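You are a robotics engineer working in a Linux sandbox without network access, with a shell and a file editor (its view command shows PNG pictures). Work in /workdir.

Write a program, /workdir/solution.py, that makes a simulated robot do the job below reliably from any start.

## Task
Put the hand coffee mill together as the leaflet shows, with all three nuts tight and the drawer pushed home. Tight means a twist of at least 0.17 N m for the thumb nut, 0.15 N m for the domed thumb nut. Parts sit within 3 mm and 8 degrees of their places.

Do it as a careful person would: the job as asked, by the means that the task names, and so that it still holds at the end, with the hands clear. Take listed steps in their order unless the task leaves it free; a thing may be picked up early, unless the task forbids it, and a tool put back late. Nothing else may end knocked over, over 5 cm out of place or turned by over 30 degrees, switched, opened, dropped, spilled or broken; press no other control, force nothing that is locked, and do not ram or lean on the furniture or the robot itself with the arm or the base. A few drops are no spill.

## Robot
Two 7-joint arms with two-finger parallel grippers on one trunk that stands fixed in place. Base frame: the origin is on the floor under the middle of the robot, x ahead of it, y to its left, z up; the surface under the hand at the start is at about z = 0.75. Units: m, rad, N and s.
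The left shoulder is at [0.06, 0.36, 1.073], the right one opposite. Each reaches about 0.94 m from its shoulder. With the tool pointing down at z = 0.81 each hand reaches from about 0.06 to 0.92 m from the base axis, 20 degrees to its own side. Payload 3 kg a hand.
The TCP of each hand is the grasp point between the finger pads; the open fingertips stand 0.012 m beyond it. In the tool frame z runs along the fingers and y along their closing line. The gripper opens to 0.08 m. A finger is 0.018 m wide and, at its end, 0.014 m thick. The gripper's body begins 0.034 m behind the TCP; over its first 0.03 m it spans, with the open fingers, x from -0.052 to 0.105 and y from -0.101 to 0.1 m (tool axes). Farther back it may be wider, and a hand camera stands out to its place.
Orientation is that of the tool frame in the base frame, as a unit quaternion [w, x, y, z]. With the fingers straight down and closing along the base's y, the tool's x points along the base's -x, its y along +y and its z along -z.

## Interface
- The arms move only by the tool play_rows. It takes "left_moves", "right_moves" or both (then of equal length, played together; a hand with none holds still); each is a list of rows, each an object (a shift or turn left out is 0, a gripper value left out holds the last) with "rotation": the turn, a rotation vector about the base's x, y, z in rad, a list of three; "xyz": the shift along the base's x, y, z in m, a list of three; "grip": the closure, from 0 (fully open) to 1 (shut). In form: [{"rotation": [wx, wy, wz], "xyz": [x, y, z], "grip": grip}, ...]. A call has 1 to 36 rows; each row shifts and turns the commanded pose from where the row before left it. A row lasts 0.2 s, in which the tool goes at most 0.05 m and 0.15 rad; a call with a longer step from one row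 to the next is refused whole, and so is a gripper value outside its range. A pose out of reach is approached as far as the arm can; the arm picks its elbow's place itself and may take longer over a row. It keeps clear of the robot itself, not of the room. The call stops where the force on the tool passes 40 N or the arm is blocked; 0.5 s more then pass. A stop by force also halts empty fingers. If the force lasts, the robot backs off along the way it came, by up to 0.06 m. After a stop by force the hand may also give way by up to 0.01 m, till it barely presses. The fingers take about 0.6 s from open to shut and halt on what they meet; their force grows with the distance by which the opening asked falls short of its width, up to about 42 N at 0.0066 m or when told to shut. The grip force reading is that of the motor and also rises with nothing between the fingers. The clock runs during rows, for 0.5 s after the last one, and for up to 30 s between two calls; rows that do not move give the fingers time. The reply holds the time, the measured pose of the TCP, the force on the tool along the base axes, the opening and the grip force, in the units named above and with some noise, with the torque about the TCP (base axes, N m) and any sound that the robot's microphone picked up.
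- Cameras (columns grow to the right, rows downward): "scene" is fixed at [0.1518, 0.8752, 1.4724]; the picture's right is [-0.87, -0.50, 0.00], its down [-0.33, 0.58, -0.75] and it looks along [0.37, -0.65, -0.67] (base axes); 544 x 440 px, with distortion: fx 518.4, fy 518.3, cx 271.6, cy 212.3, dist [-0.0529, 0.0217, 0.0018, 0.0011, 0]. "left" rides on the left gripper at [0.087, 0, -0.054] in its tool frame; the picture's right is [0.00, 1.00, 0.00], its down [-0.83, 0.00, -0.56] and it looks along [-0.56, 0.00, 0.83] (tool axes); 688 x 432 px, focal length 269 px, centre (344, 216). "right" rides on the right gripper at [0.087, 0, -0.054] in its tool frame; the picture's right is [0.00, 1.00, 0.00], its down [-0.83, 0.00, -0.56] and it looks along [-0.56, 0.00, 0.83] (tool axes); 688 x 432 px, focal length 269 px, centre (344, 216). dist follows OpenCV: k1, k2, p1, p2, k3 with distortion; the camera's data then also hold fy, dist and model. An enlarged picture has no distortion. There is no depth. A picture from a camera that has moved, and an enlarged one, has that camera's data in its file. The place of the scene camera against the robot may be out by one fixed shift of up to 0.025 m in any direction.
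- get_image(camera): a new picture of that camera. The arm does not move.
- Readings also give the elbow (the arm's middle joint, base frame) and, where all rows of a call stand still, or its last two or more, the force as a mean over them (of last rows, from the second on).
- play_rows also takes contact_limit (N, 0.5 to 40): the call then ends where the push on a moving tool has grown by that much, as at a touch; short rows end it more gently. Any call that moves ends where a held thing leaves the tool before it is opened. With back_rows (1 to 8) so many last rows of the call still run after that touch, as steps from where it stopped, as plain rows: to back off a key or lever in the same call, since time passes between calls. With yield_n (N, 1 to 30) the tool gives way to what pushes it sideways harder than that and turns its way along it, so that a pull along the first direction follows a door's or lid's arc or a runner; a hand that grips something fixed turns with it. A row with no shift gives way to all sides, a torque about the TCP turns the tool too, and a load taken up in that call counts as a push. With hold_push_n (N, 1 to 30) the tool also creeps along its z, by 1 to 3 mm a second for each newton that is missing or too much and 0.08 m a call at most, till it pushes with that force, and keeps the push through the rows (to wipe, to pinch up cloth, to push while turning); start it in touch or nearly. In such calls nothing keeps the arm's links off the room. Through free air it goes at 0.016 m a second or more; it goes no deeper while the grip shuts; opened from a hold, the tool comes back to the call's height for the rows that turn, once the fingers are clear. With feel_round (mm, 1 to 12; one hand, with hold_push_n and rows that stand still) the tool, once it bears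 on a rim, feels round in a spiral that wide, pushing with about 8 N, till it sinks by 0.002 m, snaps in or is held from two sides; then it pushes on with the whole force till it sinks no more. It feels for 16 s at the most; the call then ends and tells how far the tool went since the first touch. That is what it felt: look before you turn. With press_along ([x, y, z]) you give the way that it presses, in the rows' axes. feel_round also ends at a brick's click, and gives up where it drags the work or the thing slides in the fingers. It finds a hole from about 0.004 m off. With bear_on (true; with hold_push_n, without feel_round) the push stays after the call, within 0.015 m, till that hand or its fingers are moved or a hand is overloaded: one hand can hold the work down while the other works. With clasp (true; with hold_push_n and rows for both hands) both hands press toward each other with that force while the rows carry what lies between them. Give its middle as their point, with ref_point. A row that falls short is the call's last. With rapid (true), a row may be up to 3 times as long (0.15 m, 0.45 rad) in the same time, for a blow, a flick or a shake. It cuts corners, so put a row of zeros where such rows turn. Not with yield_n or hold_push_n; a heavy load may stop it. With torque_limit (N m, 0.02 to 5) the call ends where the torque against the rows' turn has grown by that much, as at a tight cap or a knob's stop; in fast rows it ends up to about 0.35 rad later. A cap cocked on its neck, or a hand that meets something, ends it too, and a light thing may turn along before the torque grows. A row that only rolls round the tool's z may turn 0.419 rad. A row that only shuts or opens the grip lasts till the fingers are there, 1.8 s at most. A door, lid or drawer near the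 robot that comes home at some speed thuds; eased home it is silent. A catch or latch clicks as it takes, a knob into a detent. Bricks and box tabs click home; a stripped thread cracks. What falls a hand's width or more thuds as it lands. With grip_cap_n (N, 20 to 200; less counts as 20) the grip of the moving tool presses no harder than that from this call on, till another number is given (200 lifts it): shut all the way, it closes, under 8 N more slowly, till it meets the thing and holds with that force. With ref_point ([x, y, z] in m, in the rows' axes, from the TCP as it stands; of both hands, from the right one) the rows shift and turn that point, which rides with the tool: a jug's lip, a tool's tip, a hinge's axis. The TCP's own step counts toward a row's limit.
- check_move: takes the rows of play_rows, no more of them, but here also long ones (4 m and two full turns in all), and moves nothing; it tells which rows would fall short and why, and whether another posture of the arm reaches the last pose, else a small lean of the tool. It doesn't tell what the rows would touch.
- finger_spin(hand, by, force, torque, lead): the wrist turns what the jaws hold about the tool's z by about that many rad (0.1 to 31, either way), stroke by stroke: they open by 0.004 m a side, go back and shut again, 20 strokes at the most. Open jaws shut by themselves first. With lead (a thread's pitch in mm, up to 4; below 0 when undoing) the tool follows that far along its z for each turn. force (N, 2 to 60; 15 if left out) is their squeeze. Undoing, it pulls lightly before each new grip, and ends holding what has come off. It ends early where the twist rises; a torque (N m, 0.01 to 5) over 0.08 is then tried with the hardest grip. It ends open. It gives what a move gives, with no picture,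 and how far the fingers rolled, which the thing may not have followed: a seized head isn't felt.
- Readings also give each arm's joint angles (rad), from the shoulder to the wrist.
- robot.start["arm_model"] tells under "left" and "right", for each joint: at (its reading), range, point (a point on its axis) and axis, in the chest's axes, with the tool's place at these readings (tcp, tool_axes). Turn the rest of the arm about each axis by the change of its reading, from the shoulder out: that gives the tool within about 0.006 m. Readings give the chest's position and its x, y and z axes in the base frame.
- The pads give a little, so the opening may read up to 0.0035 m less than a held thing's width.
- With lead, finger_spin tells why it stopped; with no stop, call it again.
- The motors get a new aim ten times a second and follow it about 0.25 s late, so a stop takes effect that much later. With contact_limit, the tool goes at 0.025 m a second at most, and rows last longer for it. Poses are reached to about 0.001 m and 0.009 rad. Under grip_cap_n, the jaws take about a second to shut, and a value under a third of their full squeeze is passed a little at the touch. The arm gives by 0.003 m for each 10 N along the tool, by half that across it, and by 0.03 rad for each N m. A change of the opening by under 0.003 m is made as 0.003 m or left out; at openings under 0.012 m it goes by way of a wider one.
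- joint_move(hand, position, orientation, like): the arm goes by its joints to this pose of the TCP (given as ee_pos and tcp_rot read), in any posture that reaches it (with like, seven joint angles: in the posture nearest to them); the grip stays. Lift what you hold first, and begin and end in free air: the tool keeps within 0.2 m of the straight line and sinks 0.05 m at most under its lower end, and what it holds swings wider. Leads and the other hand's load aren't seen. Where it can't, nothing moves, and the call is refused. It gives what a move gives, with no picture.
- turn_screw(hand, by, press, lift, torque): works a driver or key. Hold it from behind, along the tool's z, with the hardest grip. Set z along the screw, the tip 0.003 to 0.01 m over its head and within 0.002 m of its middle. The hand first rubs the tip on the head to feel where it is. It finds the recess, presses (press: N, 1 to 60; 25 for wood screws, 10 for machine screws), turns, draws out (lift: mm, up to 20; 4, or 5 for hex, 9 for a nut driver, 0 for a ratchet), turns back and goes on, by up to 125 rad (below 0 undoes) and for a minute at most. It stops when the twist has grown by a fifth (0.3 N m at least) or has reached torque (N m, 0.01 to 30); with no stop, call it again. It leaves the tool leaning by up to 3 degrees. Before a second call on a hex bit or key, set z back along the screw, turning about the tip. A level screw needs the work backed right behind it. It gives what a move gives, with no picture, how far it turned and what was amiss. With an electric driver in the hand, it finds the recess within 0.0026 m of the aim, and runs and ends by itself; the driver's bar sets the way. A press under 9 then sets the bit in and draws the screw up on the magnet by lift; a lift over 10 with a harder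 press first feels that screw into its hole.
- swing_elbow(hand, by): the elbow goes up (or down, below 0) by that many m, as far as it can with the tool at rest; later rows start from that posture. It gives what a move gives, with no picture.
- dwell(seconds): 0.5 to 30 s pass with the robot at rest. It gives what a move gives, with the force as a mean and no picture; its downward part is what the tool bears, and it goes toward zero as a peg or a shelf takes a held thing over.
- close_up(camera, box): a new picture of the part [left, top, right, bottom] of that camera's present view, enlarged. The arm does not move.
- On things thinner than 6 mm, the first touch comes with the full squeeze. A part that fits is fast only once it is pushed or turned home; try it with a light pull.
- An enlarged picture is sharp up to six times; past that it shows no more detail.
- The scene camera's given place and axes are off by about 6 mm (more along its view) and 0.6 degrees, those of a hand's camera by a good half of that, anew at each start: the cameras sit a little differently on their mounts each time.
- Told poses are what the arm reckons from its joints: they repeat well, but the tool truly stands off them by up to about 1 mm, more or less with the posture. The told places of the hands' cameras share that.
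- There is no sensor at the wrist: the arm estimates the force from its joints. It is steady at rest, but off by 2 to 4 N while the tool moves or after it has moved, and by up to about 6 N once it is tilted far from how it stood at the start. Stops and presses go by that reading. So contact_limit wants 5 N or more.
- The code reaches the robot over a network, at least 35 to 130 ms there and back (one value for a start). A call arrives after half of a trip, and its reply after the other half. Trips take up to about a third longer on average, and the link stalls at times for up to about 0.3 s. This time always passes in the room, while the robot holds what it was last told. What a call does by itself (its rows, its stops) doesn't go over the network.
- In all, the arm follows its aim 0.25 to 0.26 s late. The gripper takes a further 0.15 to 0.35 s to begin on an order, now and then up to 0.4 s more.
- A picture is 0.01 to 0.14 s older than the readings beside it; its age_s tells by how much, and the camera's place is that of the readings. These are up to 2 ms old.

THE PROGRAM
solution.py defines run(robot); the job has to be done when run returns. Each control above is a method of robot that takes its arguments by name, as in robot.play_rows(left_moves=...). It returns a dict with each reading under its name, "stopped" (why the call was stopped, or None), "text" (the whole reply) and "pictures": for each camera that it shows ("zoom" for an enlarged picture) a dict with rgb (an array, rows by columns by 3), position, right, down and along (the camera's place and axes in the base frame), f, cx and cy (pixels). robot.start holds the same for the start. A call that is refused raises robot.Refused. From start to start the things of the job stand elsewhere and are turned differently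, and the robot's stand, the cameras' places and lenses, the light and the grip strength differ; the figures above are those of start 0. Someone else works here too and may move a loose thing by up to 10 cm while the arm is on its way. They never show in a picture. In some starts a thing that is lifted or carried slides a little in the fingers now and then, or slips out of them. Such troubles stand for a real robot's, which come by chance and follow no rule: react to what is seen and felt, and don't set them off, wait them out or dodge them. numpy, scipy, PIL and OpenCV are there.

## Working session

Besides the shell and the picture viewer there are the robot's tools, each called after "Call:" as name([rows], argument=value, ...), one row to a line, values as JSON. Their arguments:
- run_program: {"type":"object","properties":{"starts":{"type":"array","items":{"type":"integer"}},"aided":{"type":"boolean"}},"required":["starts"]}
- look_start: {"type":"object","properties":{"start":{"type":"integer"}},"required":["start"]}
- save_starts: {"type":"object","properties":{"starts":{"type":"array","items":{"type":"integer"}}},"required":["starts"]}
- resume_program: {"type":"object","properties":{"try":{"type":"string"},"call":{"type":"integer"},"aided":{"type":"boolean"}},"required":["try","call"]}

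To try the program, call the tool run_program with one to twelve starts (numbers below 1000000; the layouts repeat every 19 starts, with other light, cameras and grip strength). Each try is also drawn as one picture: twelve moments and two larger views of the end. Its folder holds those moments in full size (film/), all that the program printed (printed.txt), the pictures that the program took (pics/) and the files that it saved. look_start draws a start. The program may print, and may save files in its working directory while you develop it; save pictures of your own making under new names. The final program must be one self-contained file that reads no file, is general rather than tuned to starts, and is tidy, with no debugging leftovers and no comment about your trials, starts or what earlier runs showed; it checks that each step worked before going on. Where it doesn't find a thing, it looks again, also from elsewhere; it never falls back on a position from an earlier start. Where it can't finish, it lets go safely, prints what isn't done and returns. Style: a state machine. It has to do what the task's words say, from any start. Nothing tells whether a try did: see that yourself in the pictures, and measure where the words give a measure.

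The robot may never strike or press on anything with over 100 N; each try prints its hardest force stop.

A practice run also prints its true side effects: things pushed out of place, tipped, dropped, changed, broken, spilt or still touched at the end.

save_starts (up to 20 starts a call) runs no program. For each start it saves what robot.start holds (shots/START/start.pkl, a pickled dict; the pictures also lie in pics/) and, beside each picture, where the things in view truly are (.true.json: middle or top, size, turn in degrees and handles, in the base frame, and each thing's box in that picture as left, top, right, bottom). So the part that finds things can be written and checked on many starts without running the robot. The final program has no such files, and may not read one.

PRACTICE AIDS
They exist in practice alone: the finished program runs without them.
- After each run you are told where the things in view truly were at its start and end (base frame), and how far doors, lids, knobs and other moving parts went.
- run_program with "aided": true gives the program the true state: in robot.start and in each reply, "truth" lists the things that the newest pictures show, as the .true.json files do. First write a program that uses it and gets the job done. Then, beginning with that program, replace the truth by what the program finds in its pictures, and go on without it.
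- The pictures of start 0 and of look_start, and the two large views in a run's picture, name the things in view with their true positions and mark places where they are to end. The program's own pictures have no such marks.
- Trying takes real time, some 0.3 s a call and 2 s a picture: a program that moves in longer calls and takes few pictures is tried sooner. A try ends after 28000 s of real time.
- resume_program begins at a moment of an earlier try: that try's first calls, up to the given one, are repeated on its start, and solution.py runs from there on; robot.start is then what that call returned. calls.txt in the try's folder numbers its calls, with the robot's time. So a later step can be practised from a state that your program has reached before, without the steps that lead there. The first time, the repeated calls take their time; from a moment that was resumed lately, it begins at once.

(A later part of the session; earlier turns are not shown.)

```bash
cd /workdir && cat dev/h_job.py
```

```text
# --------------------------------------------------------------------------- the job

PLINTH = 67 * MM            # how far before its entry the drawer's far end lies on the case's plinth
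STEP_UP = 8 * MM            # how much too high it is brought there
# How near to home the drawer has to be seen, and else how far past home the next push aims, mm. A push that aims
# past home ends at the drawer's stop, so each leaves less to be asked of the picture.
PUSHES = ((1, 1), (1, 3), (2.5, 6), (3, None))
HOME = 1.5 * MM             # how near to its seat a nut has to be seen
SETBACKS_A_STEP, MOVES_A_STEP = 10, 16
TIME_ALLOWED = 4000         # s


class State(Enum):
    SURVEY = auto()         # find the parts and the obstacles
    PLAN = auto()           # choose what to do next
    FIND = auto()           # look for a part whose place is not known
    MEASURE = auto()        # see how the spindle's square is turned
    GRASP = auto()
    CARRY = auto()
    SEAT = auto()           # put the held part into its place on the mill
    CHECK = auto()          # see that it sits there
    SET_DOWN = auto()       # put the held part on the table
    SHOVE = auto()          # push a part that no hand can take into another place or pose
    TIGHTEN = auto()
    PUSH = auto()           # push the drawer home
    RECOVER = auto()        # get free after a setback
    LEAVE = auto()          # take the hands clear and tell what is not done
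    END = auto()


class Job:
    """The state machine. Each state is a method that returns the next one, or raises a setback."""

    def __init__(self, robot):
        self.crew = Crew(robot)
        self.bench = self.crew.bench
        self.step = self.bench.case         # the first part of the leaflet that is not done
        self.move = None
        self.ways_out = {}                  # for a hand in a tight place, the pose that frees it
        self.setbacks, self.moves = Counter(), Counter()
        self.surveyed = self.measured = False

    def run(self):
        state = State.SURVEY
        while state is not State.END:
            try:
                state = getattr(self, state.name.lower())()
            except Exception as trouble:
                state = self.take_note(trouble)

    def take_note(self, trouble):
        """Books a setback; after every few, the whole table is looked over afresh."""
        print(f"{self.step.name}: {trouble}")
        self.setbacks[self.step] += 1
        if self.setbacks[self.step] % 4 == 0:
            self.surveyed = False
        if isinstance(trouble, Dropped):
            self.lose_hold()
        return State.RECOVER if self.setbacks[self.step] < SETBACKS_A_STEP + 4 else State.LEAVE

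    def lose_hold(self):
        hold, self.crew.hold = self.crew.hold, None
        if hold:
            frame = hold.arm.tool @ inverse(hold.grip)
            hold.part.frame, hold.part.known = shifted(frame, Z * (TABLE - lowest(hold.part.shape, frame))), False

    def come_out(self):
        while self.ways_out:
            arm, tool = self.ways_out.popitem()
            arm.go(tool)

    # ---- choosing and finding

    def survey(self):
        self.crew.survey()
        self.surveyed = True
        return State.PLAN

    def missing(self):
        """A part that has to be found before going on."""
        return next((part for part in self.bench.parts
                     if not part.known and (part is self.step or part.frame is not None)), None)

    def plan(self):
        bench = self.bench
        if all(part.done for part in bench.parts):
            return State.LEAVE
        part = self.step = next(part for part in bench.parts if not part.done)
        bench.caution, clock = 1, max(arm.reading["t"] for arm in bench.arms)
        if self.setbacks[part] >= SETBACKS_A_STEP or self.moves[part] >= MOVES_A_STEP or clock > TIME_ALLOWED:
            return State.LEAVE
        if not self.surveyed:
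            return State.SURVEY
        if self.missing():
            return State.FIND
        if part.mounted:
            return State.PUSH if part is bench.drawer else State.TIGHTEN
        if part is bench.crank and not self.measured:
            return State.MEASURE
        self.moves[part] += 1
        if part is bench.case:
            self.move = None if self.moves[part] > 8 or bench.roomy(part.frame, 1 / self.moves[part]) else bench.relocation()
            part.done = self.move is None
            return State.PLAN if part.done else State.GRASP
        self.move = bench.safest(lambda: bench.moves(part))
        return State.GRASP if self.move else State.SHOVE

    def find(self):
        crew, part = self.crew, self.missing()
        if part is self.bench.case:
            views = [view for view, in crew.tour([0 * X])]
            crew.spot_case(views)
            crew.measure_case(views)
            return State.PLAN
        if part.frame is None or not (part is self.step and crew.search_entry(part)
                                      or crew.examine(part, part.frame) or crew.search_near(part)):
            step = 0.05 * level(2.4 * self.setbacks[self.step])
            if not crew.search(part, [view for view, in crew.tour([step])], TABLE_TOP):
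                part.frame = None
                raise Setback(f"the {part.name} is nowhere to be seen")
        if part is self.step:
            self.bench.admit(part)
        return State.PLAN

    def measure(self):
        crew, bench, arm = self.crew, self.bench, self.bench.left
        bench.kept_side = next((side for _, side, _, _ in bench.brakes(bench.built(bench.crank))), math.nan)
        crew.call_in(arm)
        square = carry(bench.spindle.frame, Z * SQUARE * MM)
        for tool in islice(bench.viewpoints(arm, square, 0.01, heading_of(arm.tool), (0,)), 0, None, 3):
            with suppress(NoWay):
                crew.travel(arm, tool)
                crew.sight_case(arm)
                self.measured = crew.sight_square(arm)
            if self.measured:
                return State.PLAN
        raise Setback("the spindle's square is not to be seen")

    # ---- taking and placing

    def grasp(self):
        crew, hold = self.crew, self.move.hold
        arm, part, before = hold.arm, hold.part, hold.part.frame
        crew.call_in(arm)
        if self.move.fitting and part is self.bench.drawer:
            crew.face_case(arm, heading_of(self.move.goal @ hold.grip))     # the held drawer hides the case
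        part.spoilt += (part.frame @ hold.grip,)
        crew.travel(arm, shifted(part.frame @ hold.grip, Z * HOVER), min(hold.width + TO_TAKE, SPAN))
        lying = lowest(part.shape, part.frame) < TABLE + 3 * MM and tilt_of(part.frame) < 0.1
        part.known = crew.sight(arm, part, LYING if lying else ANYHOW)
        if not part.known or apart(part.frame, before) > 5 * MM or np.linalg.norm(turn_between(part.frame, before)) > 0.2:
            part.spoilt = part.spoilt[:-1]
            return State.PLAN
        tool = part.frame @ hold.grip
        self.ways_out[arm] = shifted(tool, Z * HOVER)
        arm.go(shifted(tool, Z * 18 * MM))
        if arm.feel(tool) > 2 * MM:
            raise Setback(f"the fingers met something on the way down to the {part.name}")
        arm.settle(tool)
        arm.grip(0)
        if not hold.width - 4 * MM < arm.opening < hold.width + 2 * MM:
            arm.grip(min(hold.width + TO_TAKE, SPAN))
            part.known = False
            raise Setback(f"the fingers did not close on the {part.name} as they should")
        crew.hold, part.spoilt = hold._replace(grip=inverse(part.frame) @ arm.tool), ()
        self.ways_out.clear()
        arm.shift(Z * (8 * MM if part is self.bench.case else RISE))
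        lifted = arm.tool @ inverse(crew.hold.grip)
        self.check_hold()
        sagged = np.linalg.norm(turn_between(part.frame, lifted) * (1, 1, 0)) > 0.1
        if lying and self.move.fitting and (sagged or apart(crew.hold.grip, hold.grip) > 4 * MM):
            raise Setback(f"the {part.name} has begun to slide in the fingers")
        return State.CARRY

    def check_hold(self):
        if not self.crew.gauge():
            raise Setback(f"the {self.crew.hold.part.name} does not sit in the fingers as it should")

    def carry(self):
        hold, goal = self.crew.hold, self.move.goal
        if not self.move.fitting:
            self.crew.travel(hold.arm, shifted(goal @ hold.grip, Z * 14 * MM))
            return State.SET_DOWN
        if apart(hold.grip, self.move.hold.grip) > 2 * MM or not np.allclose(hold.grip, self.move.hold.grip, atol=0.08):
            goal = self.bench.landing(hold, self.bench.cloud(hold.part), {})[1]
        if goal is None:
            raise Setback(f"the {hold.part.name} has turned in the fingers")
        gate = shifted(goal @ hold.grip, self.bench.way(hold.part) * hold.part.gates[0] * MM)
        if hold.part in self.bench.nuts:
            for tool in self.bench.round_hopper(hold.arm, gate):
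                self.crew.travel(hold.arm, tool)
        self.crew.travel(hold.arm, shifted(gate, Z * STEP_UP) if hold.part is self.bench.drawer else gate)
        return State.SEAT

    def aim(self, gate):
        """The tool pose that puts the held part at its entry, from fresh measures of both."""
        crew, bench = self.crew, self.bench
        arm, part = crew.hold.arm, crew.hold.part
        self.check_hold()
        crew.sight_case(arm)
        over_spindle = part.entry[2, 3] + gate * part.way[2] > 0.13
        if over_spindle:
            crew.sight_square(arm)
        entry = bench.nearest_entry(part)
        if np.linalg.norm(turn_between(part.frame, entry)) > 0.85:
            raise Setback(f"the {part.name} has turned in the fingers")
        if over_spindle:
            entry[:2, 3] = bench.spindle.frame[:2, 3]
        return entry @ crew.hold.grip

    def advance(self, gate, end):
        """Takes the held part from one distance before its entry to a lesser one, or else back; tells which."""
        arm, part = self.crew.hold.arm, self.crew.hold.part
        tool, way = self.aim(gate), self.bench.way(part)
        if apart(arm.tool, shifted(tool, way * gate)) > 3 * MM:
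            arm.go(shifted(tool, way * gate))
            tool = self.aim(gate)
        arm.settle(shifted(tool, way * gate))
        goal, allowed = shifted(tool, way * end), 2 * MM if end > 0 else part.slack - end
        if arm.feel(goal) < allowed or arm.wriggle(goal, -way) < allowed:
            return True
        arm.go(shifted(tool, way * gate))
        return False

    def slide_in(self):
        """Sets the drawer's far end on the plinth, which gives it its height, and slides it in as far as the hand
        has room; tells whether it went."""
        self.check_hold()
        arm, drawer, grip, width = self.crew.hold
        entry, way, cloud = self.bench.nearest_entry(drawer), self.bench.way(drawer), self.bench.cloud(drawer)
        tool = pivoted(entry, entry[:3, 3], entry[:3, 0] * -0.015) @ grip
        for back, up in ((drawer.gates[0] * MM, STEP_UP), (PLINTH, STEP_UP), (PLINTH, 0)):
            arm.settle(shifted(tool, way * back + Z * up))
        spare = min(room(shifted(tool, Z * rise), width + TO_LET_GO, cloud, 1) for rise in (0, CLEAR))
        goal = shifted(tool, -way * np.clip(spare - 5 * MM, 0, 10 * MM))
        short = arm.feel(goal)
        if short > 3 * MM:
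            short = arm.wriggle(goal, -way)
            arm.shift(way * max(-short, 0))
        return short < drawer.slack

    def seat(self):
        crew, bench = self.crew, self.bench
        arm, part = crew.hold.arm, crew.hold.part
        way, stops = bench.way(part), np.array([*part.gates, -1]) * MM
        self.ways_out[arm], self.measured = arm.tool, False
        if not (self.slide_in() if part is bench.drawer else
                all(any(self.advance(*stage) for _ in range(3)) for stage in zip(stops, stops[1:]))):
            raise Setback(f"the {part.name} will not go in")
        part.frame, part.mounted = bench.on_way(part, arm.tool @ inverse(crew.hold.grip)), True
        width, crew.hold = crew.hold.width, None
        self.ways_out.clear()
        arm.grip(width + TO_LET_GO)
        arm.shift(Z * CLEAR)
        arm.shift(way * max(part.gates[0] * MM - CLEAR, 10 * MM))
        return State.CHECK

    def check(self):
        hold, part = self.move.hold, self.step
        self.crew.sight_case(hold.arm)
        part.known = self.crew.sight(hold.arm, part, SEATED, swung(part.frame, hold.grip, SAGS))
        if not self.bench.admit(part):
            raise Setback(f"the {part.name} does not sit in its place")
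        return State.PLAN

    def set_down(self):
        crew, seen = self.crew, self.crew.gauge()
        arm, part, grip, width = crew.hold
        if seen and np.linalg.norm(turn_between(part.frame, self.move.goal)) < 0.25:
            arm.settle(shifted(self.move.goal @ grip, Z * 10 * MM))
        foot = min(lowest(part.shape, arm.tool @ inverse(grip)) + 1 * MM, underside(arm.tool))
        arm.feel(shifted(arm.tool, Z * (TABLE - foot)))
        self.lose_hold()
        arm.grip(min(width + TO_LET_GO, SPAN))
        arm.shift(Z * HOVER)
        if tilt_of(part.frame) < 0.3:
            part.frame = upright(part.frame)
            part.known = crew.sight(arm, part, LYING)
        return State.PLAN

    def shove(self):
        part = self.step
        stroke = self.bench.safest(lambda: self.bench.shoves(part))
        if stroke:
            arm, start, end = stroke
            self.crew.call_in(arm)
            self.crew.travel(arm, shifted(start, Z * HOVER), 0)
            if arm.feel(start) < 2 * MM:
                arm.feel(end)
            arm.shift(Z * HOVER)
            part.frame = shifted(part.frame, (end - start)[:3, 3])
        part.known, part.spoilt = False, ()
        raise Setback("no hand could take it as it lay")

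    # ---- screwing and pushing

    def over_nut(self, nut, heading):
        """The tool pose that grips a nut on its thread, and how far the nut has yet to go down."""
        crew, bench = self.crew, self.bench
        crew.sight_case(bench.left)
        home = bench.home(nut)[:3, 3]
        nut.frame = pose((*home[:2], nut.frame[2, 3]))
        if not crew.sight(bench.left, nut, ON_AXIS):
            nut.mounted = nut.known = False
            raise Setback(f"the {nut.name} is not on its thread")
        return bench.screw_tool(nut, nut.frame[:3, 3], heading), nut.frame[2, 3] - home[2]

    def run_down(self, nut, heading, sweep):
        """Screws a nut on till it has come home and the fingers slip on it, then tries whether it is tight."""
        arm = self.bench.left
        tool, gap = self.over_nut(nut, heading)
        arm.go(shifted(tool, Z * 14 * MM))
        if arm.feel(tool) > 2 * MM:
            raise Setback(f"the fingers met something on the way down to the {nut.name}")
        stroke, gaps = arm.stroke_rows(sweep, nut.pinches[0].width * MM, SCREW_OPENING), [gap]
        while len(gaps) < 7 or gaps[-7] - gaps[-1] > 1 * MM:
            arm.settle(tool)
            arm.play(stroke * (36 // len(stroke)))
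            tool, gap = self.over_nut(nut, heading)
            gaps.append(gap)
            if max(gaps[-3:]) < HOME:
                arm.settle(tool)
                tight = arm.withstands(nut.twist * (1.05 if self.setbacks[nut] else 1.2))
                arm.go(tool)
                if tight:
                    return
        raise Setback(f"the {nut.name} does not go home")

    def stop_crank(self):
        """Puts the right hand in the way of the crank's knob; returns that side and the window left for the nut."""
        crew, bench = self.crew, self.bench
        crew.park(bench.left)
        for bench.caution, least in product(CAUTIONS, (FAIR_SWEEP, LEAST_SWEEP)):
            for stop, side, heading, sweep in bench.brakes(bench.cloud(bench.dome, bench.crank), least):
                if abs(wrap(side - yaw_of(bench.crank.frame))) > KNOB_ROOM:
                    with suppress(NoWay):
                        crew.travel(bench.right, stop @ pose(-Z * STAND_OFF), 0)
                        self.ways_out[bench.right] = bench.right.tool
                        bench.right.go(stop)
                        return side, heading, sweep
        raise Setback("there is no room to stop the crank")

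    def turn_crank(self, heading, sweep):
        """Turns the crank, by its tight nut, to the side where the leaflet shows it."""
        bench, arm = self.bench, self.bench.left
        for _ in range(12):
            self.crew.sight_crank(arm)
            ahead = wrap(yaw_of(bench.crank.frame) - yaw_of(bench.case.frame) - 3.06) + 3.06
            if ahead < 0.06:
                return
            angle = min(ahead, sweep)
            arm.settle(self.over_nut(bench.dome, heading)[0])
            arm.play(arm.stroke_rows(angle, bench.dome.pinches[0].width * MM, SCREW_OPENING))
            bench.crank.frame = bench.crank.frame @ pose(yaw=-angle)

    def tighten(self):
        crew, bench, nut = self.crew, self.bench, self.step
        left, right = bench.arms
        if nut is bench.dome:
            side, heading, sweep = self.stop_crank()
        else:
            heading, sweep = bench.safest(lambda: [bench.window(nut, bench.cloud(nut), LEAST_SWEEP)]) or (None, None)
            if sweep is None:
                raise Setback("there is no room to turn it")
            crew.call_in(left)
        crew.travel(left, shifted(bench.screw_tool(nut, nut.frame[:3, 3], heading), Z * HOVER), SCREW_OPENING)
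        self.ways_out[left] = left.tool
        self.run_down(nut, heading, sweep)
        nut.done = True
        if nut is bench.dome:
            bench.crank.frame = pose(bench.crank.frame[:3, 3], yaw=side + 0.3)
            right.go(self.ways_out.pop(right))
            self.turn_crank(heading, sweep)
        self.come_out()
        return State.PLAN

    def push(self):
        crew, bench, drawer = self.crew, self.bench, self.bench.drawer
        arm, tool = bench.safest(lambda: [bench.pusher(bench.cloud(drawer))]) or (None, None)
        if arm is None:
            raise Setback("there is no room to push it")
        grip, way, back = inverse(bench.case.frame) @ tool, bench.way(drawer), drawer.rest_of_way * MM
        crew.call_in(arm)
        for allowed, beyond in PUSHES:
            crew.travel(arm, shifted(bench.case.frame @ grip, way * (back + RUN_UP) + Z * OUTLOOK), 0)
            crew.sight_case(arm)
            places = [shifted(bench.home(drawer), way * out) for out in np.arange(0, 0.09, 0.012)]
            seen = crew.sight(arm, drawer, (0.003, 0.003, 0.002, 0.02, 0.02, 0.02), far=places)
            off = carry(drawer.frame, DRAWER_KNOB) - carry(bench.home(drawer), DRAWER_KNOB)
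            if seen and off @ way < allowed * MM:
                drawer.done = True
                return State.PLAN
            if beyond:
                arm.go(shifted(bench.case.frame @ grip, off + way * (max(back - off @ way, 0) + RUN_UP)))
                self.ways_out[arm] = arm.tool
                short = arm.feel(shifted(bench.case.frame @ grip, -way * beyond * MM), 12)
                drawer.frame = shifted(bench.home(drawer), way * max(short - beyond * MM, 0))
                self.come_out()
        drawer.known = drawer.mounted = seen
        raise Setback("the drawer does not go home")

    # ---- getting free

    def recover(self):
        crew, bench = self.crew, self.bench
        if crew.hold and crew.hold.arm.opening < 0.4 * crew.hold.width:
            self.lose_hold()
        self.come_out()
        hold = crew.hold
        if hold is None:
            return State.PLAN
        cloud = np.vstack([bench.cloud(hold.part), bench.case.cloud[:0 if hold.part is bench.case else None]])
        here = hold.part.middle(hold.arm.tool @ inverse(hold.grip))
        spots = [here[:2], *bench.free_spots(here, cloud)]
        for goal, _ in bench.set_downs(hold, spots, cloud, heading_of(hold.arm.tool)):
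            self.move = Move(hold, goal, False)
            return State.CARRY
        self.move = Move(hold, hold.arm.tool @ inverse(hold.grip), False)
        return State.SET_DOWN

    def leave(self):
        hold, self.crew.hold = self.crew.hold, None
        for arm in self.bench.arms:
            with suppress(Exception):
                if hold and hold.arm is arm:
                    arm.feel(shifted(arm.tool, Z * (TABLE + 15 * MM - arm.tool[2, 3])))
                    arm.grip(min(arm.opening + TO_TAKE, SPAN))
                self.crew.park(arm)
        undone = [part.name for part in self.bench.parts if not part.done]
        print(f"Not done: {', '.join(undone)}." if undone else "The mill is put together.")
        return State.END


def run(robot):
    Job(robot).run()
```

```bash
cd /workdir && sed -n 1,300p dev/f_plan.py
```

```text
# --------------------------------------------------------------------------- planning

LEANS = (0, 0.3, -0.3, 0.55, -0.45, 0.8)
HOVER = 45 * MM             # how far over a grasp the hand stops to look
RUN_UP = 12 * MM            # how far before the drawer's knob it begins its push
OUTLOOK = 90 * MM           # how far over that place it has both the drawer and the case in view
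RISE, CLEAR = 20 * MM, 30 * MM      # how far it rises with a part that it has taken, and from one that it has let go
SKIM = 1.2 * MM             # how near the fingertips go to what a part lies on
LEAST_ROOM, AMPLE_ROOM = 3 * MM, 15 * MM
CAUTIONS = (1, 0.5, 0.2)    # the shares of these margins that are tried in turn
TO_TAKE, TO_LET_GO = 13 * MM, 9 * MM        # how much wider than a part the fingers open
SCREW_OPENING = 33 * MM
DRAWER_LANE = np.array([[(-48, -234, 5), (48, -64, 60)]]) * MM
FAIR_SWEEP, LEAST_SWEEP = 0.85, 0.3         # of one stroke on a nut, rad
# How the case may wander on the table while the nuts are tightened.
DRIFTS = [np.r_[6 * MM * shift, 0.07 * side * Z] for shift, side in ((X, 1), (-Y, 1), (Y, -1), (-X, -1))]
STAND_OFF = 0.1             # from how far the second hand comes in to stop the crank
KNOB_ROOM = 0.5             # and how far round the mill from the crank's knob it has to do so, rad

# A hand's hold on a part: the tool's pose in the part's axes, and the width between the fingers.
Hold = namedtuple("Hold", "arm part grip width")
# A part's way from a hold to a goal, which is its entry on the mill or else a place on the table.
Move = namedtuple("Move", "hold goal fitting")


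def first(findings):
    return next(filter(None, findings), None)


def lowest(shape, frame):
    return (shape.cloud @ frame[2, :3]).min() + frame[2, 3]


def grasps(part, frame, fitting):
    """The grips on a part that lies at a frame, as (cost, grip, width), the cheapest first."""
    found, floor = [], lowest(part.shape, frame) + SKIM
    for number, pinch in enumerate(part.pinches):
        if fitting and not pinch.fits:
            continue
        if pinch.closings is not None:
            closings = [frame[:3, :3] @ closing for closing in pinch.closings]
        elif abs(frame[2, 2]) > 0.95:
            closings = [frame[:3, :3] @ level(2 * math.pi * k / ROUND) for k in range(ROUND)]
        else:
            closings = [side * unit(np.cross(frame[:3, 2], Z)) for side in (-1, 1)]
        x, y, z = carry(frame, np.array(pinch.centre) * MM)
        for closing, lean, deeper in product(closings, LEANS, (0, 4)):
            tip = z - (pinch.depth + deeper) * MM
            if abs(closing[2]) < 0.3 and not (deeper and (tip < floor - 2 * MM or frame[2, 2] > 0.95)):
                tool = stance((x, y, max(tip, floor) + tip_drop(lean)), math.atan2(-closing[0], closing[1]), lean)
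                found.append(((12 * abs(lean) + 0.5 * number) * MM, inverse(frame) @ tool, pinch.width * MM))
    return sorted(found, key=lambda entry: entry[0])


def rough_grasps(part, frame):
    """Grips from any side on whatever of a part lies between the pads; they only serve to get it out of a corner."""
    cloud = carry(frame, part.shape.cloud)
    x, y, z = cloud.mean(0)
    for lean, k in product(LEANS, range(ROUND)):
        tool = stance((x, y, max(z - 6 * MM, cloud[:, 2].min() + SKIM) + tip_drop(lean)), 2 * math.pi * k / ROUND, lean)
        inside = carry(inverse(tool), cloud)
        across = inside[((inside > FINGER[0, 0]) & (inside < FINGER[0, 1]))[:, ::2].all(1), 1]
        if len(across) and np.ptp(across) < SPAN - TO_LET_GO:
            grip = inverse(frame) @ tool @ pose(Y * (across.min() + across.max()) / 2)
            yield (12 * abs(lean) + 20) * MM + 0.3 * np.ptp(across), grip, np.ptp(across)


def straddles(part, frame, tool, width):
    """Whether the open hand can come down over a part and close on nothing but the place meant."""
    cloud = carry(inverse(tool) @ frame, part.shape.cloud)
    return (gap_to_boxes(cloud, finger_boxes(width + 1.5 * MM), MM) > 0
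            and gap_to_boxes(cloud, HULL, 4 * MM) > 2.5 * MM
            and all(gap_to_boxes(cloud - tool[2, :3] * rise, finger_boxes(min(width + TO_TAKE, SPAN)), MM) > 0.3 * MM
                    for rise in (0, 10 * MM, 25 * MM)))


def toppled(shape, rotation, axis):
    """How a shape that is let go in this orientation comes to lie, rolling about a level axis; None if in doubt."""
    angles = np.radians(np.arange(-120, 121, 2))
    ups = np.array([rotation.T @ turn(-axis * angle) @ Z for angle in angles])
    heights = -((shape.cloud - shape.cloud.mean(0)) @ ups.T).min(0)
    ends = []
    for i in (len(angles) // 2 - 2, len(angles) // 2 + 2):
        while 0 < i < len(angles) - 1 and min(heights[i - 1], heights[i + 1]) < heights[i]:
            i += 1 if heights[i + 1] < heights[i - 1] else -1
        ends.append(angles[i])
    return turn(axis * ends[0]) @ rotation if abs(ends[0] - ends[1]) < 0.05 else None


def covered(points, cloud, margin):
    """Which points lie beside a cloud, seen from above, and not much higher than it."""
    near = cKDTree(cloud[:, :2]).query(points[:, :2], distance_upper_bound=margin)[0] < margin
    return near & (points[:, 2] < cloud[:, 2].max() + 0.06)


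def longest_run(flags):
    """The start and the length of the longest run of true flags round a circle."""
    best = (0, 0)
    for start in range(len(flags)):
        length = next((k for k in range(len(flags)) if not flags[(start + k) % len(flags)]), len(flags))
        best = max(best, (length, start))
    return best[::-1]


class Bench:
    """What is known of the table top, and the ways that the arms can take over it."""

    def __init__(self, left, right):
        self.left, self.right = self.arms = left, right
        self.parts = mill_parts()
        self.case, self.spindle, self.ring, self.hopper, *self.nuts, self.collar, self.crank, self.dome, self.drawer = \
            self.parts
        self.bottles = []
        self.fixed = np.zeros((0, 3))       # everything on the table that is no part of the mill
        self.cruise = 0                     # the least height of a way, raised when a hand has met something unseen
        self.kept_side = math.nan           # the side of the mill that the crank's knob has to leave free
        self.caution = 1                    # see CAUTIONS

    def other(self, arm):
        return self.right if arm is self.left else self.left

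    def safest(self, search):
        """The first thing that a search comes up with, under ever smaller margins; None if there is none."""
        for self.caution in CAUTIONS:
            found = first(search())
            if found:
                return found
        self.caution = 1
        return None

    def bulk(self, part, frame):
        """A cloud over a part. Under the mounted crank it reaches down, as no hand can get past it to go there."""
        cloud = carry(frame, part.shape.cloud)
        drops = (0.04, 0.08) if part is self.crank and frame[2, 3] > TABLE + 0.14 else ()
        return np.vstack([cloud, *(cloud[::3] - Z * drop for drop in drops)])

    def cloud(self, *without):
        there = (part for part in self.parts if part.frame is not None and part not in without)
        return np.vstack([self.fixed, *(self.bulk(part, part.frame) for part in there)])

    def seen(self):
        return [part for part in self.parts + self.bottles if part.known]

    def loose(self):
        return [part for part in self.parts if part.known and not part.mounted and part is not self.case]

    def raise_skyline(self, points):
        """Takes those points of a relief for fixed things that lie on no known part."""
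        for part in self.seen():
            points = points[~covered(points, part.cloud, 20 * MM)]
        bottles = (carry(bottle.frame, bottle.shape.cloud * (1.2, 1.2, 1.03)) for bottle in self.bottles)
        self.fixed = np.vstack([skyline(points), *bottles])

    def note(self, part, frame):
        """Takes note of where a part lies; what was taken for a fixed thing there is that part."""
        if part is self.case:
            self.place_case(frame)
        part.frame, part.known = frame, True
        self.fixed = self.fixed[~covered(self.fixed, part.cloud, 12 * MM)]

    def place_case(self, frame):
        for part in self.parts:
            if part.mounted:
                part.frame = frame @ inverse(self.case.frame) @ part.frame
        self.case.frame = frame

    def entries(self, part):
        """The poses, all alike, in which a part can enter the mill."""
        first, count = self.case.frame @ part.entry, part.symmetry
        if part is self.crank:
            first, count = pose(first[:3, 3], yaw=yaw_of(self.spindle.frame)), 4
        return [first @ pose(yaw=2 * math.pi * k / count) for k in range(count)]

    def nearest_entry(self, part):
        return min(self.entries(part), key=lambda entry: np.linalg.norm(turn_between(part.frame, entry)))

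    def way(self, part):
        return self.case.frame[:3, :3] @ part.way

    def home(self, part):
        """The pose of a part that has been screwed or pushed on from its entry."""
        return shifted(self.case.frame @ part.entry, -self.way(part) * part.rest_of_way * MM)

    def on_way(self, part, frame):
        """The upright pose on a part's way into the mill that is nearest to a frame."""
        place, way = inverse(self.case.frame) @ frame, np.array(part.way)
        position = part.entry[:3, 3] + way * ((place - part.entry)[:3, 3] @ way)
        return self.case.frame @ pose(position, yaw=yaw_of(place))

    def admit(self, part):
        """Counts a part as mounted if it was seen at its entry or on its way home from there, and tells whether so."""
        place = inverse(self.case.frame) @ part.frame
        off, way = place[:3, 3] - part.entry[:3, 3], np.array(part.way)
        beside, short = (9 * MM, 50 * MM) if part is self.drawer else (3 * MM, part.slack + 1 * MM)
        part.mounted = bool(part.known and np.linalg.norm(np.cross(off, way)) < beside and tilt_of(place) < 0.2
                            and -(part.rest_of_way + 3) * MM < off @ way < short)
        if part.mounted:
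            part.done = not part.rest_of_way
            part.frame = shifted(self.on_way(part, part.frame), -self.way(part) * (off @ way if part.done else 0))
        return part.mounted

    # ---- taking and placing

    def ease(self, arm, tools, opening, cloud):
        """A score for the room and the reach of an arm along these tool poses; None if it lacks either."""
        gap, hand = room(tools[0], opening, cloud), carry(tools[0], [0 * Z, WRIST[1]])
        if gap < self.caution * LEAST_ROOM or np.hypot(*(hand - self.other(arm).parking[:3, 3]).T[:2]).min() < 0.27:
            return None
        slack = 0.6
        for tool in tools:
            joints = arm.solve(tool)
            if joints is None or arm.forearm_room(joints, cloud) < self.caution * AMPLE_ROOM:
                return None
            slack = min(slack, arm.slack(joints))
        lane = (tool for a, b in zip(tools, tools[1:]) for tool in between(a, b, stride=0.016))
        if any(room(tool, opening, cloud) < self.caution * LEAST_ROOM for tool in lane):
            return None
        return min(gap, AMPLE_ROOM) + 10 * MM * slack

    def taking(self, hold, frame, cloud):
        tool = frame @ hold.grip
        tried = any(apart(tool, other) < 5 * MM and np.allclose(tool, other, atol=0.2) for other in hold.part.spoilt)
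        if tried or not straddles(hold.part, frame, tool, hold.width):
            return None
        return self.ease(hold.arm, [tool, shifted(tool, Z * HOVER)], min(hold.width + TO_TAKE, SPAN), cloud)

    def holds(self, arms, part, cloud, anyhow=False):
        """The holds in which these arms can take a part where it lies, each with its score."""
        grips = [*grasps(part, part.frame, False), *(rough_grasps(part, part.frame) if anyhow else ())]
        for arm, (cost, grip, width) in product(arms, grips):
            hold = Hold(arm, part, grip, width)
            ease = self.taking(hold, part.frame, cloud)
            if ease is not None:
                yield hold, ease - cost

    def landing(self, hold, cloud, scores):
        """The best entry for a held part, with its score; scores keeps what was worked out before."""
        back, best = self.way(hold.part) * hold.part.gates[0] * MM, (None, None)
        for entry in self.entries(hold.part):
            tool = entry @ hold.grip
            if tool[2, 2] > -0.1 or hold.part is self.crank and abs(wrap(yaw_of(entry) - self.kept_side)) < KNOB_ROOM + 0.1:
                continue
            key = (hold.arm.side, *np.round(tool[:3] * [30, 30, 30, 1000]).astype(int).flat)
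            if key not in scores:
                tools = [shifted(tool, way) for way in (0 * Z, Z * CLEAR, back + Z * CLEAR, back)]
                scores[key] = self.ease(hold.arm, tools, hold.width + TO_LET_GO, cloud)
            if scores[key] is not None and (best[0] is None or scores[key] > best[0]):
                best = scores[key], entry
        return best

    def direct(self, arm, part, frame, scores, any_will_do=False):
        """The best move that takes a part from a frame straight onto the mill, if there is one."""
        cloud, best = self.cloud(part), (-math.inf, None)
        for cost, grip, width in grasps(part, frame, True):
            if 2 * (AMPLE_ROOM + 6 * MM) - cost <= best[0] or (any_will_do and best[1]):
                break
            hold = Hold(arm, part, grip, width)
            there, entry = self.landing(hold, cloud, scores)
            here = None if there is None else self.taking(hold, frame, cloud)
            if here is not None:
                swing = abs(wrap(heading_of(entry @ grip) - heading_of(frame @ grip)))
                best = max(best, (here + there - cost - 0.3 * MM * swing, Move(hold, entry, True)), key=lambda e: e[0])
        return best[1]

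    def free_spots(self, near, cloud):
        """A few places on the table, well apart, with much room about them and not far from a point."""
        grid = np.array(list(product(np.arange(0.38, 0.72, 0.02), np.arange(-0.1, 0.66, 0.02))))
        gaps = cKDTree(cloud[:, :2]).query(grid)[0]
        spots = []
        for i in np.argsort(0.12 * np.linalg.norm(grid - near[:2], axis=1) - np.minimum(gaps, 0.16)):
            if len(spots) < 4 and all(np.linalg.norm(grid[i] - spot) > 0.09 for spot in spots):
                spots.append(grid[i])
        return spots

    @staticmethod
    def lay_down(hold):
        """The lean at which a held part is best put on the table, and how it then comes to lie at heading 0."""
        shape, up, best = hold.part.shape, hold.grip[2, :3], (math.inf, None, None)
        for lean in (math.atan2(up[0], -up[2]), *np.arange(-0.59, 1.2, 0.07)):
            tool = stance((0, 0, 0), 0, lean)
            frame = tool @ inverse(hold.grip)
            drop = max(lowest(shape, frame) - underside(tool), 0)
            lying = toppled(shape, frame[:3, :3], Y) if drop < 12 * MM and abs(lean) < 1.2 else None
            if lying is not None:
                tilt = math.acos(np.clip(abs(lying[2, 2]) if hold.part.reversible else lying[2, 2], -1, 1))
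                fall = np.linalg.norm(turn_between(frame, lying))
                cost = tilt + 0.4 * fall + 3 * max(fall - 0.7, 0) + drop / (20 * MM) + 0.6 * max(abs(lean) - 0.9, 0)
                best = min(best, (cost, lean, lying), key=lambda entry: entry[0])
        return best

    def set_downs(self, hold, spots, cloud, heading):
        """Places on the table for a held part, as (its pose when let go, its pose at rest)."""
        _, lean, lying = self.lay_down(hold)
        shape = hold.part.shape
        for spot, swing in product(spots if lean is not None else (), sorted(np.arange(-6, 6) * math.pi / 6, key=abs)):
            poses = []
            for frame in (stance((0, 0, 0), 0, lean) @ inverse(hold.grip), pose(rotation=lying)):
                frame = pose(yaw=heading + swing) @ frame
```

```bash
cd /workdir && sed -n 300,600p dev/f_plan.py
```

```text
                frame = pose(yaw=heading + swing) @ frame
                poses.append(shifted(frame, [*spot - hold.part.middle(frame)[:2], TABLE - lowest(shape, frame)]))
            poses[0] = shifted(poses[0], Z * max(TABLE - underside(poses[0] @ hold.grip), 0))
            tool = poses[0] @ hold.grip
            if (gap_to_boxes(carry(inverse(poses[0]), cloud), shape.bounds[None]) > AMPLE_ROOM
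                    and self.ease(hold.arm, [tool, shifted(tool, Z * HOVER)], hold.width + TO_LET_GO, cloud)):
                yield poses

    def staged(self, arm, part, suits):
        """A move that puts a part on the table in a pose that suits a test, and as upright as it can."""
        cloud = self.cloud(part)
        holds = sorted(self.holds([arm], part, cloud), key=lambda entry: 0.15 * self.lay_down(entry[0])[0] - entry[1])
        spots = self.free_spots(part.middle(), cloud)
        for hold, _ in holds[:6]:
            for goal, lying in islice(self.set_downs(hold, spots, cloud, heading_of(part.frame @ hold.grip)), 16):
                if suits(lying):
                    return Move(hold, goal, False)
        return None

    def rights(self, hold):
        """Whether a part can be put down from a hold a good deal more upright than it lies."""
        lying = self.lay_down(hold)[2]
        return lying is not None and tilt_of(lying) < tilt_of(hold.part.frame) - 0.5

    def aside(self, part, *spared):
        """A move that takes a loose part to a free place, away from the spared clouds too."""
        cloud = self.cloud(part)
        spots = self.free_spots(part.middle(), np.vstack([self.cloud(), *spared]))
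        for hold, _ in sorted(self.holds(self.arms, part, cloud, True), key=lambda entry: -entry[1]):
            for goal, _ in self.set_downs(hold, spots, np.vstack([cloud, *spared]), heading_of(part.frame @ hold.grip)):
                return Move(hold, goal, False)
        return None

    def built(self, part):
        """A cloud over the fixed things and over the mill as it will stand when a part's turn comes."""
        frame, earlier = self.case.frame, self.parts[1:self.parts.index(part)]
        near = self.fixed[np.linalg.norm(self.fixed - frame[:3, 3], axis=1) < 0.7]
        places = [(one, frame @ one.entry) for one in earlier]
        if part is self.dome:
            places += [(self.crank, frame @ self.crank.entry @ pose(yaw=k * math.pi / 4)) for k in range(1, 8)]
        return np.vstack([near, self.case.cloud, *(self.bulk(*place) for place in places)])

    def barred(self, part, stage):
        """Whether the mill, built up to a stage, keeps both hands from a part where it lies."""
        return (apart(part.frame, self.case.frame) < 0.3 and not any(self.holds(self.arms, part, self.built(stage)))
                and any(self.holds(self.arms, part, self.fixed)))

    def onward(self, part):
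        """A move that fits a part, or else one that lays it down in a better way; None if there is none."""
        def nearer(lying):
            return (tilt_of(lying) < tilt_of(part.frame) - 0.5
                    or any(self.direct(arm, part, lying, scores, True) for arm in self.arms))

        def rightable(lying):
            return any(self.taking(hold, lying, cloud) for hold in righting)

        cloud, scores = self.cloud(part), {}
        move = (first(self.direct(arm, part, part.frame, scores) for arm in self.arms)
                or first(self.staged(arm, part, nearer) for arm in self.arms))
        if move is None and tilt_of(part.frame) > 0.5:
            holds = (Hold(arm, part, *grasp[1:]) for arm in self.arms for grasp in grasps(part, part.frame, False))
            righting = [hold for hold in holds if self.rights(hold)]
            move = first(self.staged(arm, part, rightable) for arm in self.arms)
        return move

    def hindrances(self, part):
        """The loose parts but for which a part could be moved onward."""
        near = {other: other.frame for other in self.loose() if other is not part
                and min(np.linalg.norm(other.middle() - one.middle()) for one in (part, self.case)) < 0.25}
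        for other in near:
            other.frame = None
        move = near and self.onward(part)
        for other, frame in near.items():
            other.frame = frame
        return [other for other in near if move and (self.taking(move.hold, part.frame, other.cloud) is None
                                                     or move.fitting and not self.landing(move.hold, other.cloud, {})[0])]

    def moves(self, part):
        """Moves that serve to bring a part to its place, the better kinds first; None for a kind that has none."""
        if part in (self.spindle, self.hopper):
            yield from (self.aside(other) for other in self.loose() if other is not part and self.barred(other, other))
        yield self.onward(part)
        yield from map(self.aside, self.hindrances(part))
        place = part.middle()
        if self.caution < 1 and np.linalg.norm(self.free_spots(place, self.cloud(part))[0] - place[:2]) > 0.05:
            yield self.aside(part)

    def shoves(self, part):
        """Strokes of the shut fingers, as (arm, start, end), that push a part's upper half: toward a free place,
        across its length, and so as to tip it onto its foot."""
        own, cloud = part.cloud, self.cloud(part)
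        foot, top = own[:, 2].min(), own[:, 2].max()
        aim = np.array([*own[own[:, 2] > (foot + top) / 2, :2].mean(0), (foot + top) / 2 - 2 * MM])
        wish = 0.04 * unit(np.array([*self.free_spots(aim, cloud)[0], aim[2]]) - aim) - (top - foot) * part.frame[:3, 2]
        length, beside = (0.045 if foot < TABLE + 0.02 else 0.02), cKDTree(cloud[cloud[:, 2] > foot + 5 * MM])
        for way in sorted(map(level, np.arange(16) * math.pi / 8), key=lambda way: -way @ wish - np.ptp(own @ np.cross(Z, way))):
            gaps = [beside.query(own + way * share * length)[0].min() for share in (0, 0.5, 1)]
            if min(gaps) < min(gaps[0] - 1 * MM, 10 * MM):
                continue
            for lean, arm, heading in product(LEANS, self.arms, np.arange(12) * math.pi / 6):
                tool = stance(aim + Z * tip_drop(lean), heading, lean)
                starts = (shifted(tool, -way * back) for back in np.arange(0.012, 0.13, 0.004))
                start = next((one for one in starts if room(one, 0, own, 1) > 4 * MM), None)
                if start is not None:
                    end = shifted(start, way * (length + 5 * MM))
                    if (self.ease(arm, [start, shifted(start, Z * HOVER)], 0, np.vstack([cloud, own]))
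                            and self.ease(arm, [start, end, shifted(end, Z * HOVER)], 0, cloud)):
                        yield arm, start, end

    # ---- screwing and pushing

    @staticmethod
    def screw_tool(part, position, heading):
        pinch = part.pinches[0]
        return stance(position + Z * ((pinch.centre[2] - pinch.depth) * MM + tip_drop(0)), heading)

    def window(self, part, cloud, least, need=6 * MM):
        """The heading at which a stroke on a nut begins and how far it can go from there; None if too little."""
        home, step, flags, need = self.home(part)[:3, 3], 2 * math.pi / 42, [], self.caution * need
        for k in range(42):
            tool = self.screw_tool(part, home, -k * step)
            joints = self.left.solve(tool) if room(tool, SCREW_OPENING, cloud) > need else None
            flags.append(joints is not None and self.left.forearm_room(joints, cloud) > 0.7 * need)
        start, length = longest_run(flags)
        sweep = min((length - 1) * step, 1.8)
        return (-(start + (length - 1) / 2) * step + sweep / 2, sweep) if sweep > least else None

    def brakes(self, cloud, least=FAIR_SWEEP):
        """Poses in which the right hand's shut fingers stand in the way of the crank's knob, each with its side
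        of the mill and the domed nut's window beside that hand."""
        centre = carry(self.case.frame, Z * 0.168)
        towards = self.right.bearing(centre) + math.pi
        for aside, lean in product((0, 0.3, -0.3, 0.6, -0.6, 0.9, -0.9, 1.2), (-1.0, -1.2, -0.8)):
            side = towards + aside
            tool = stance(centre + 0.085 * level(side) + Z * tip_drop(lean), side + math.pi, lean)
            if self.ease(self.right, [tool, tool @ pose(-Z * STAND_OFF)], 0, cloud):
                other = self.right.cloud(tool, self.right.solve(tool), 0)
                other = other[other[:, 2] > centre[2] + 0.02]
                window = self.window(self.dome, np.vstack([cloud, other]), least, 22 * MM)
                if window:
                    yield tool, side, *window

    def pusher(self, cloud):
        """An arm, and the pose in which its shut fingers touch the knob of the drawer when that is home."""
        knob = self.home(self.drawer) @ pose(DRAWER_KNOB)
        back = self.way(self.drawer) * (self.drawer.rest_of_way * MM + RUN_UP)
        for arm, lean in product((self.left, self.right), (-0.45, 0.85)):
            tool = stance((0, 0, 0), -math.copysign(math.pi / 2, lean), lean)
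            tool = knob @ shifted(tool, -carry(tool, (math.copysign(9.3, lean) * MM, 0, 12 * MM)))
            if self.ease(arm, [tool, shifted(tool, back), shifted(tool, back + Z * OUTLOOK)], 0, cloud):
                return arm, tool
        return None

    # ---- the case's place

    def can_land(self, part):
        """Whether some hold on the upright part would bring it onto the mill when its turn comes."""
        cloud, upright, scores = self.built(part), pose(Z * TABLE), {}
        return any(self.landing(Hold(arm, part, grip, width), cloud, scores)[0] for arm in self.arms
                   for _, grip, width in grasps(part, upright, True) if straddles(part, upright, upright @ grip, width))

    def workable(self, frame, *leaving):
        """Whether every later step has room and is within reach with the case at this frame, once some parts are
        leaving its way."""
        if gap_to_boxes(carry(inverse(frame), self.fixed), DRAWER_LANE) < 4 * MM:
            return False
        before, self.case.frame = self.case.frame, frame
        answer = (all(self.window(nut, self.built(nut), FAIR_SWEEP) for nut in self.nuts)
                  and self.pusher(self.built(self.drawer)) and any(self.brakes(self.built(self.crank)))
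                  and all(self.can_land(part) for part in (self.drawer, self.ring, self.hopper))
                  and not any(self.barred(part, self.spindle) for part in self.loose() if part not in leaving))
        self.case.frame = before
        return bool(answer)

    def roomy(self, frame, margin, *leaving):
        """Whether the case's place stays workable however the case may wander, with this margin."""
        return all(self.workable(nudged(frame, margin * drift), *leaving) for drift in (np.zeros(6), *DRIFTS))

    def shunts(self):
        """Places to which the bare case can go without passing over a fixed thing, each with the loose parts that
        lie in its way; the least troublesome first."""
        start, loose = self.case.frame, self.loose()
        outline = self.case.shape.cloud[self.case.shape.cloud[:, 2] == 0]
        outline = outline[np.abs(outline).max(1) > 0.07][::2]
        clouds = [self.fixed, *(part.cloud for part in loose)]
        owners = np.repeat(np.arange(len(clouds) + 1), [*map(len, clouds), 1])
        tree, found = cKDTree(np.vstack(clouds)[:, :2]), []
        for x, y, swing in product(*start[:2, 3, None] + np.arange(-0.3, 0.31, 0.03), np.radians(range(-180, 180, 15))):
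            if x > 0.38 and 0 < y < 0.5:
                goal = pose((x, y, TABLE), yaw=yaw_of(start) + swing)
                cost = apart(start, goal) + 0.06 * abs(swing)
                swept = np.vstack([carry(frame, outline) for frame in between(start, goal, swing, 0.015)])[:, :2]
                met = {*owners[tree.query(swept, distance_upper_bound=8 * MM)[1]],
                       *owners[tree.query(swept[-len(outline):], distance_upper_bound=22 * MM)[1]]}
                if 0 not in met:
                    in_way = [part for i, part in enumerate(loose) if i + 1 in met]
                    found.append((cost + 0.15 * len(in_way), goal, in_way))
        return [entry[1:] for entry in sorted(found, key=lambda entry: entry[0])]

    def relocation(self):
        """The next move that serves to bring the bare case to a workable place."""
        case, cloud = self.case, self.cloud(self.case)
        holds = [hold for hold, _ in islice(self.holds([self.left], case, cloud), 8)]
        for goal, in_way in self.shunts():
            if not self.roomy(goal, 1.3, *in_way):
                continue
            for hold in holds:
                tool = goal @ hold.grip
                if self.ease(self.left, [tool, shifted(tool, Z * HOVER)], hold.width + TO_LET_GO, cloud):
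                    lane = (carry(frame, case.shape.cloud) for frame in between(case.frame, goal))
                    move = self.aside(in_way[0], *lane) if in_way else Move(hold, goal, False)
                    if move:
                        return move
                    break
        return None

    # ---- ways through the air

    def viewpoints(self, arm, target, radius, heading, leans):
        """Tool poses near a heading whose camera has the ball of this radius round a target in plain sight."""
        cloud = self.cloud()
        around = cloud[np.linalg.norm(cloud - target, axis=1) > radius + 0.02]
        for aside, lean in product(sorted(np.arange(-8, 8) * math.pi / 8, key=abs), leans):
            for distance in 1.2 * radius + np.array([0.15, 0.21, 0.28]):
                tool = stance((0, 0, 0), heading + aside, lean)
                tool = shifted(tool, target - carry(tool @ CAMERA, Z * distance))
                if (gap_to_rod(around, target, (tool @ CAMERA)[:3, 3], 4 * MM) > 0
                        and room(tool, SPAN, cloud, 1) > 22 * MM and self.ease(arm, [tool], SPAN, cloud)):
                    yield tool
                    break

    def path(self, arm, course, opening, cloud, hold):
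        """A course, raised so that it leads a hand over everything; a load is kept low."""
        def clear(tool):
            if room(tool, opening, cloud, 1) < (AMPLE_ROOM if hold else 22 * MM):
                return False
            if hold is None:
                return tool[2, 3] > TABLE + 0.035
            frame, shape = tool @ inverse(hold.grip), hold.part.shape
            return (lowest(shape, frame) > TABLE + 12 * MM
                    and gap_to_boxes(carry(inverse(frame), cloud), shape.bounds[None]) > 12 * MM)

        start, *_, goal = poses = [arm.tool, *course]
        heights = [max(min(start[2, 3], goal[2, 3]) if hold else tool[2, 3], self.cruise) for tool in poses]
        for i, tool in enumerate(poses):
            while heights[i] < TABLE + 0.5 and not clear(shifted(tool, Z * (heights[i] - tool[2, 3]))):
                heights[i] += 0.008
        heights = np.array([max(heights[max(i - 1, 0):i + 2]) for i in range(len(poses))])
        heights[[0, -1]] = np.maximum(heights[[0, -1]], (start[2, 3], goal[2, 3]))
        heights = np.minimum(np.maximum.accumulate(heights), np.maximum.accumulate(heights[::-1])[::-1])
        raised = [arm.within_reach(shifted(tool, Z * (z - tool[2, 3])), start, goal) for tool, z in zip(poses, heights)]
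        way = [start]
        for tool in (*raised, goal):
            if not np.allclose(tool, way[-1], atol=1e-5):
                way += between(way[-1], tool, stride=0.045 if len(way) > 1 else 0.02)
        return way[1:]

    def round_hopper(self, arm, goal):
        """A tool pose beside the mill, if the straight way to a goal leads over the hopper's open bowl."""
        centre, (start, end) = self.case.frame[:3, 3] * (1, 1, 0), (tool[:3, 3] * (1, 1, 0) for tool in (arm.tool, goal))
        if gap_to_rod(centre[None], start, end, 0.06) > 0:
            return []
        out = unit(end - centre)
        side = unit(np.cross(Z, out) * (np.cross(Z, out) @ (start - centre)))
        beside = pose(centre + 0.12 * side + 0.03 * out + Z * (goal[2, 3] + HOVER), goal[:3, :3])
        return [beside] if self.ease(arm, [beside], SCREW_OPENING, self.cloud(*self.nuts)) else []

    def route(self, arm, goal, righted, opening, cloud, hold):
        """A path that the arm can follow in a good posture, turning either way round; None if there is none."""
        short = wrap(heading_of(goal) - heading_of(arm.tool))
        for swing in (short, short - math.copysign(2 * math.pi, short)):
            course = arm.course(goal, swing, righted)
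            if arm.track(course):
                way = self.path(arm, course, opening, cloud, hold)
                track = arm.track(way)
                if (track and arm.droop(track[-1]) < 0.7 and abs(track[-1][2]) < 1.1
                        and all(arm.forearm_room(joints, cloud) > 0 for joints in track)):
                    return way
        return None
```

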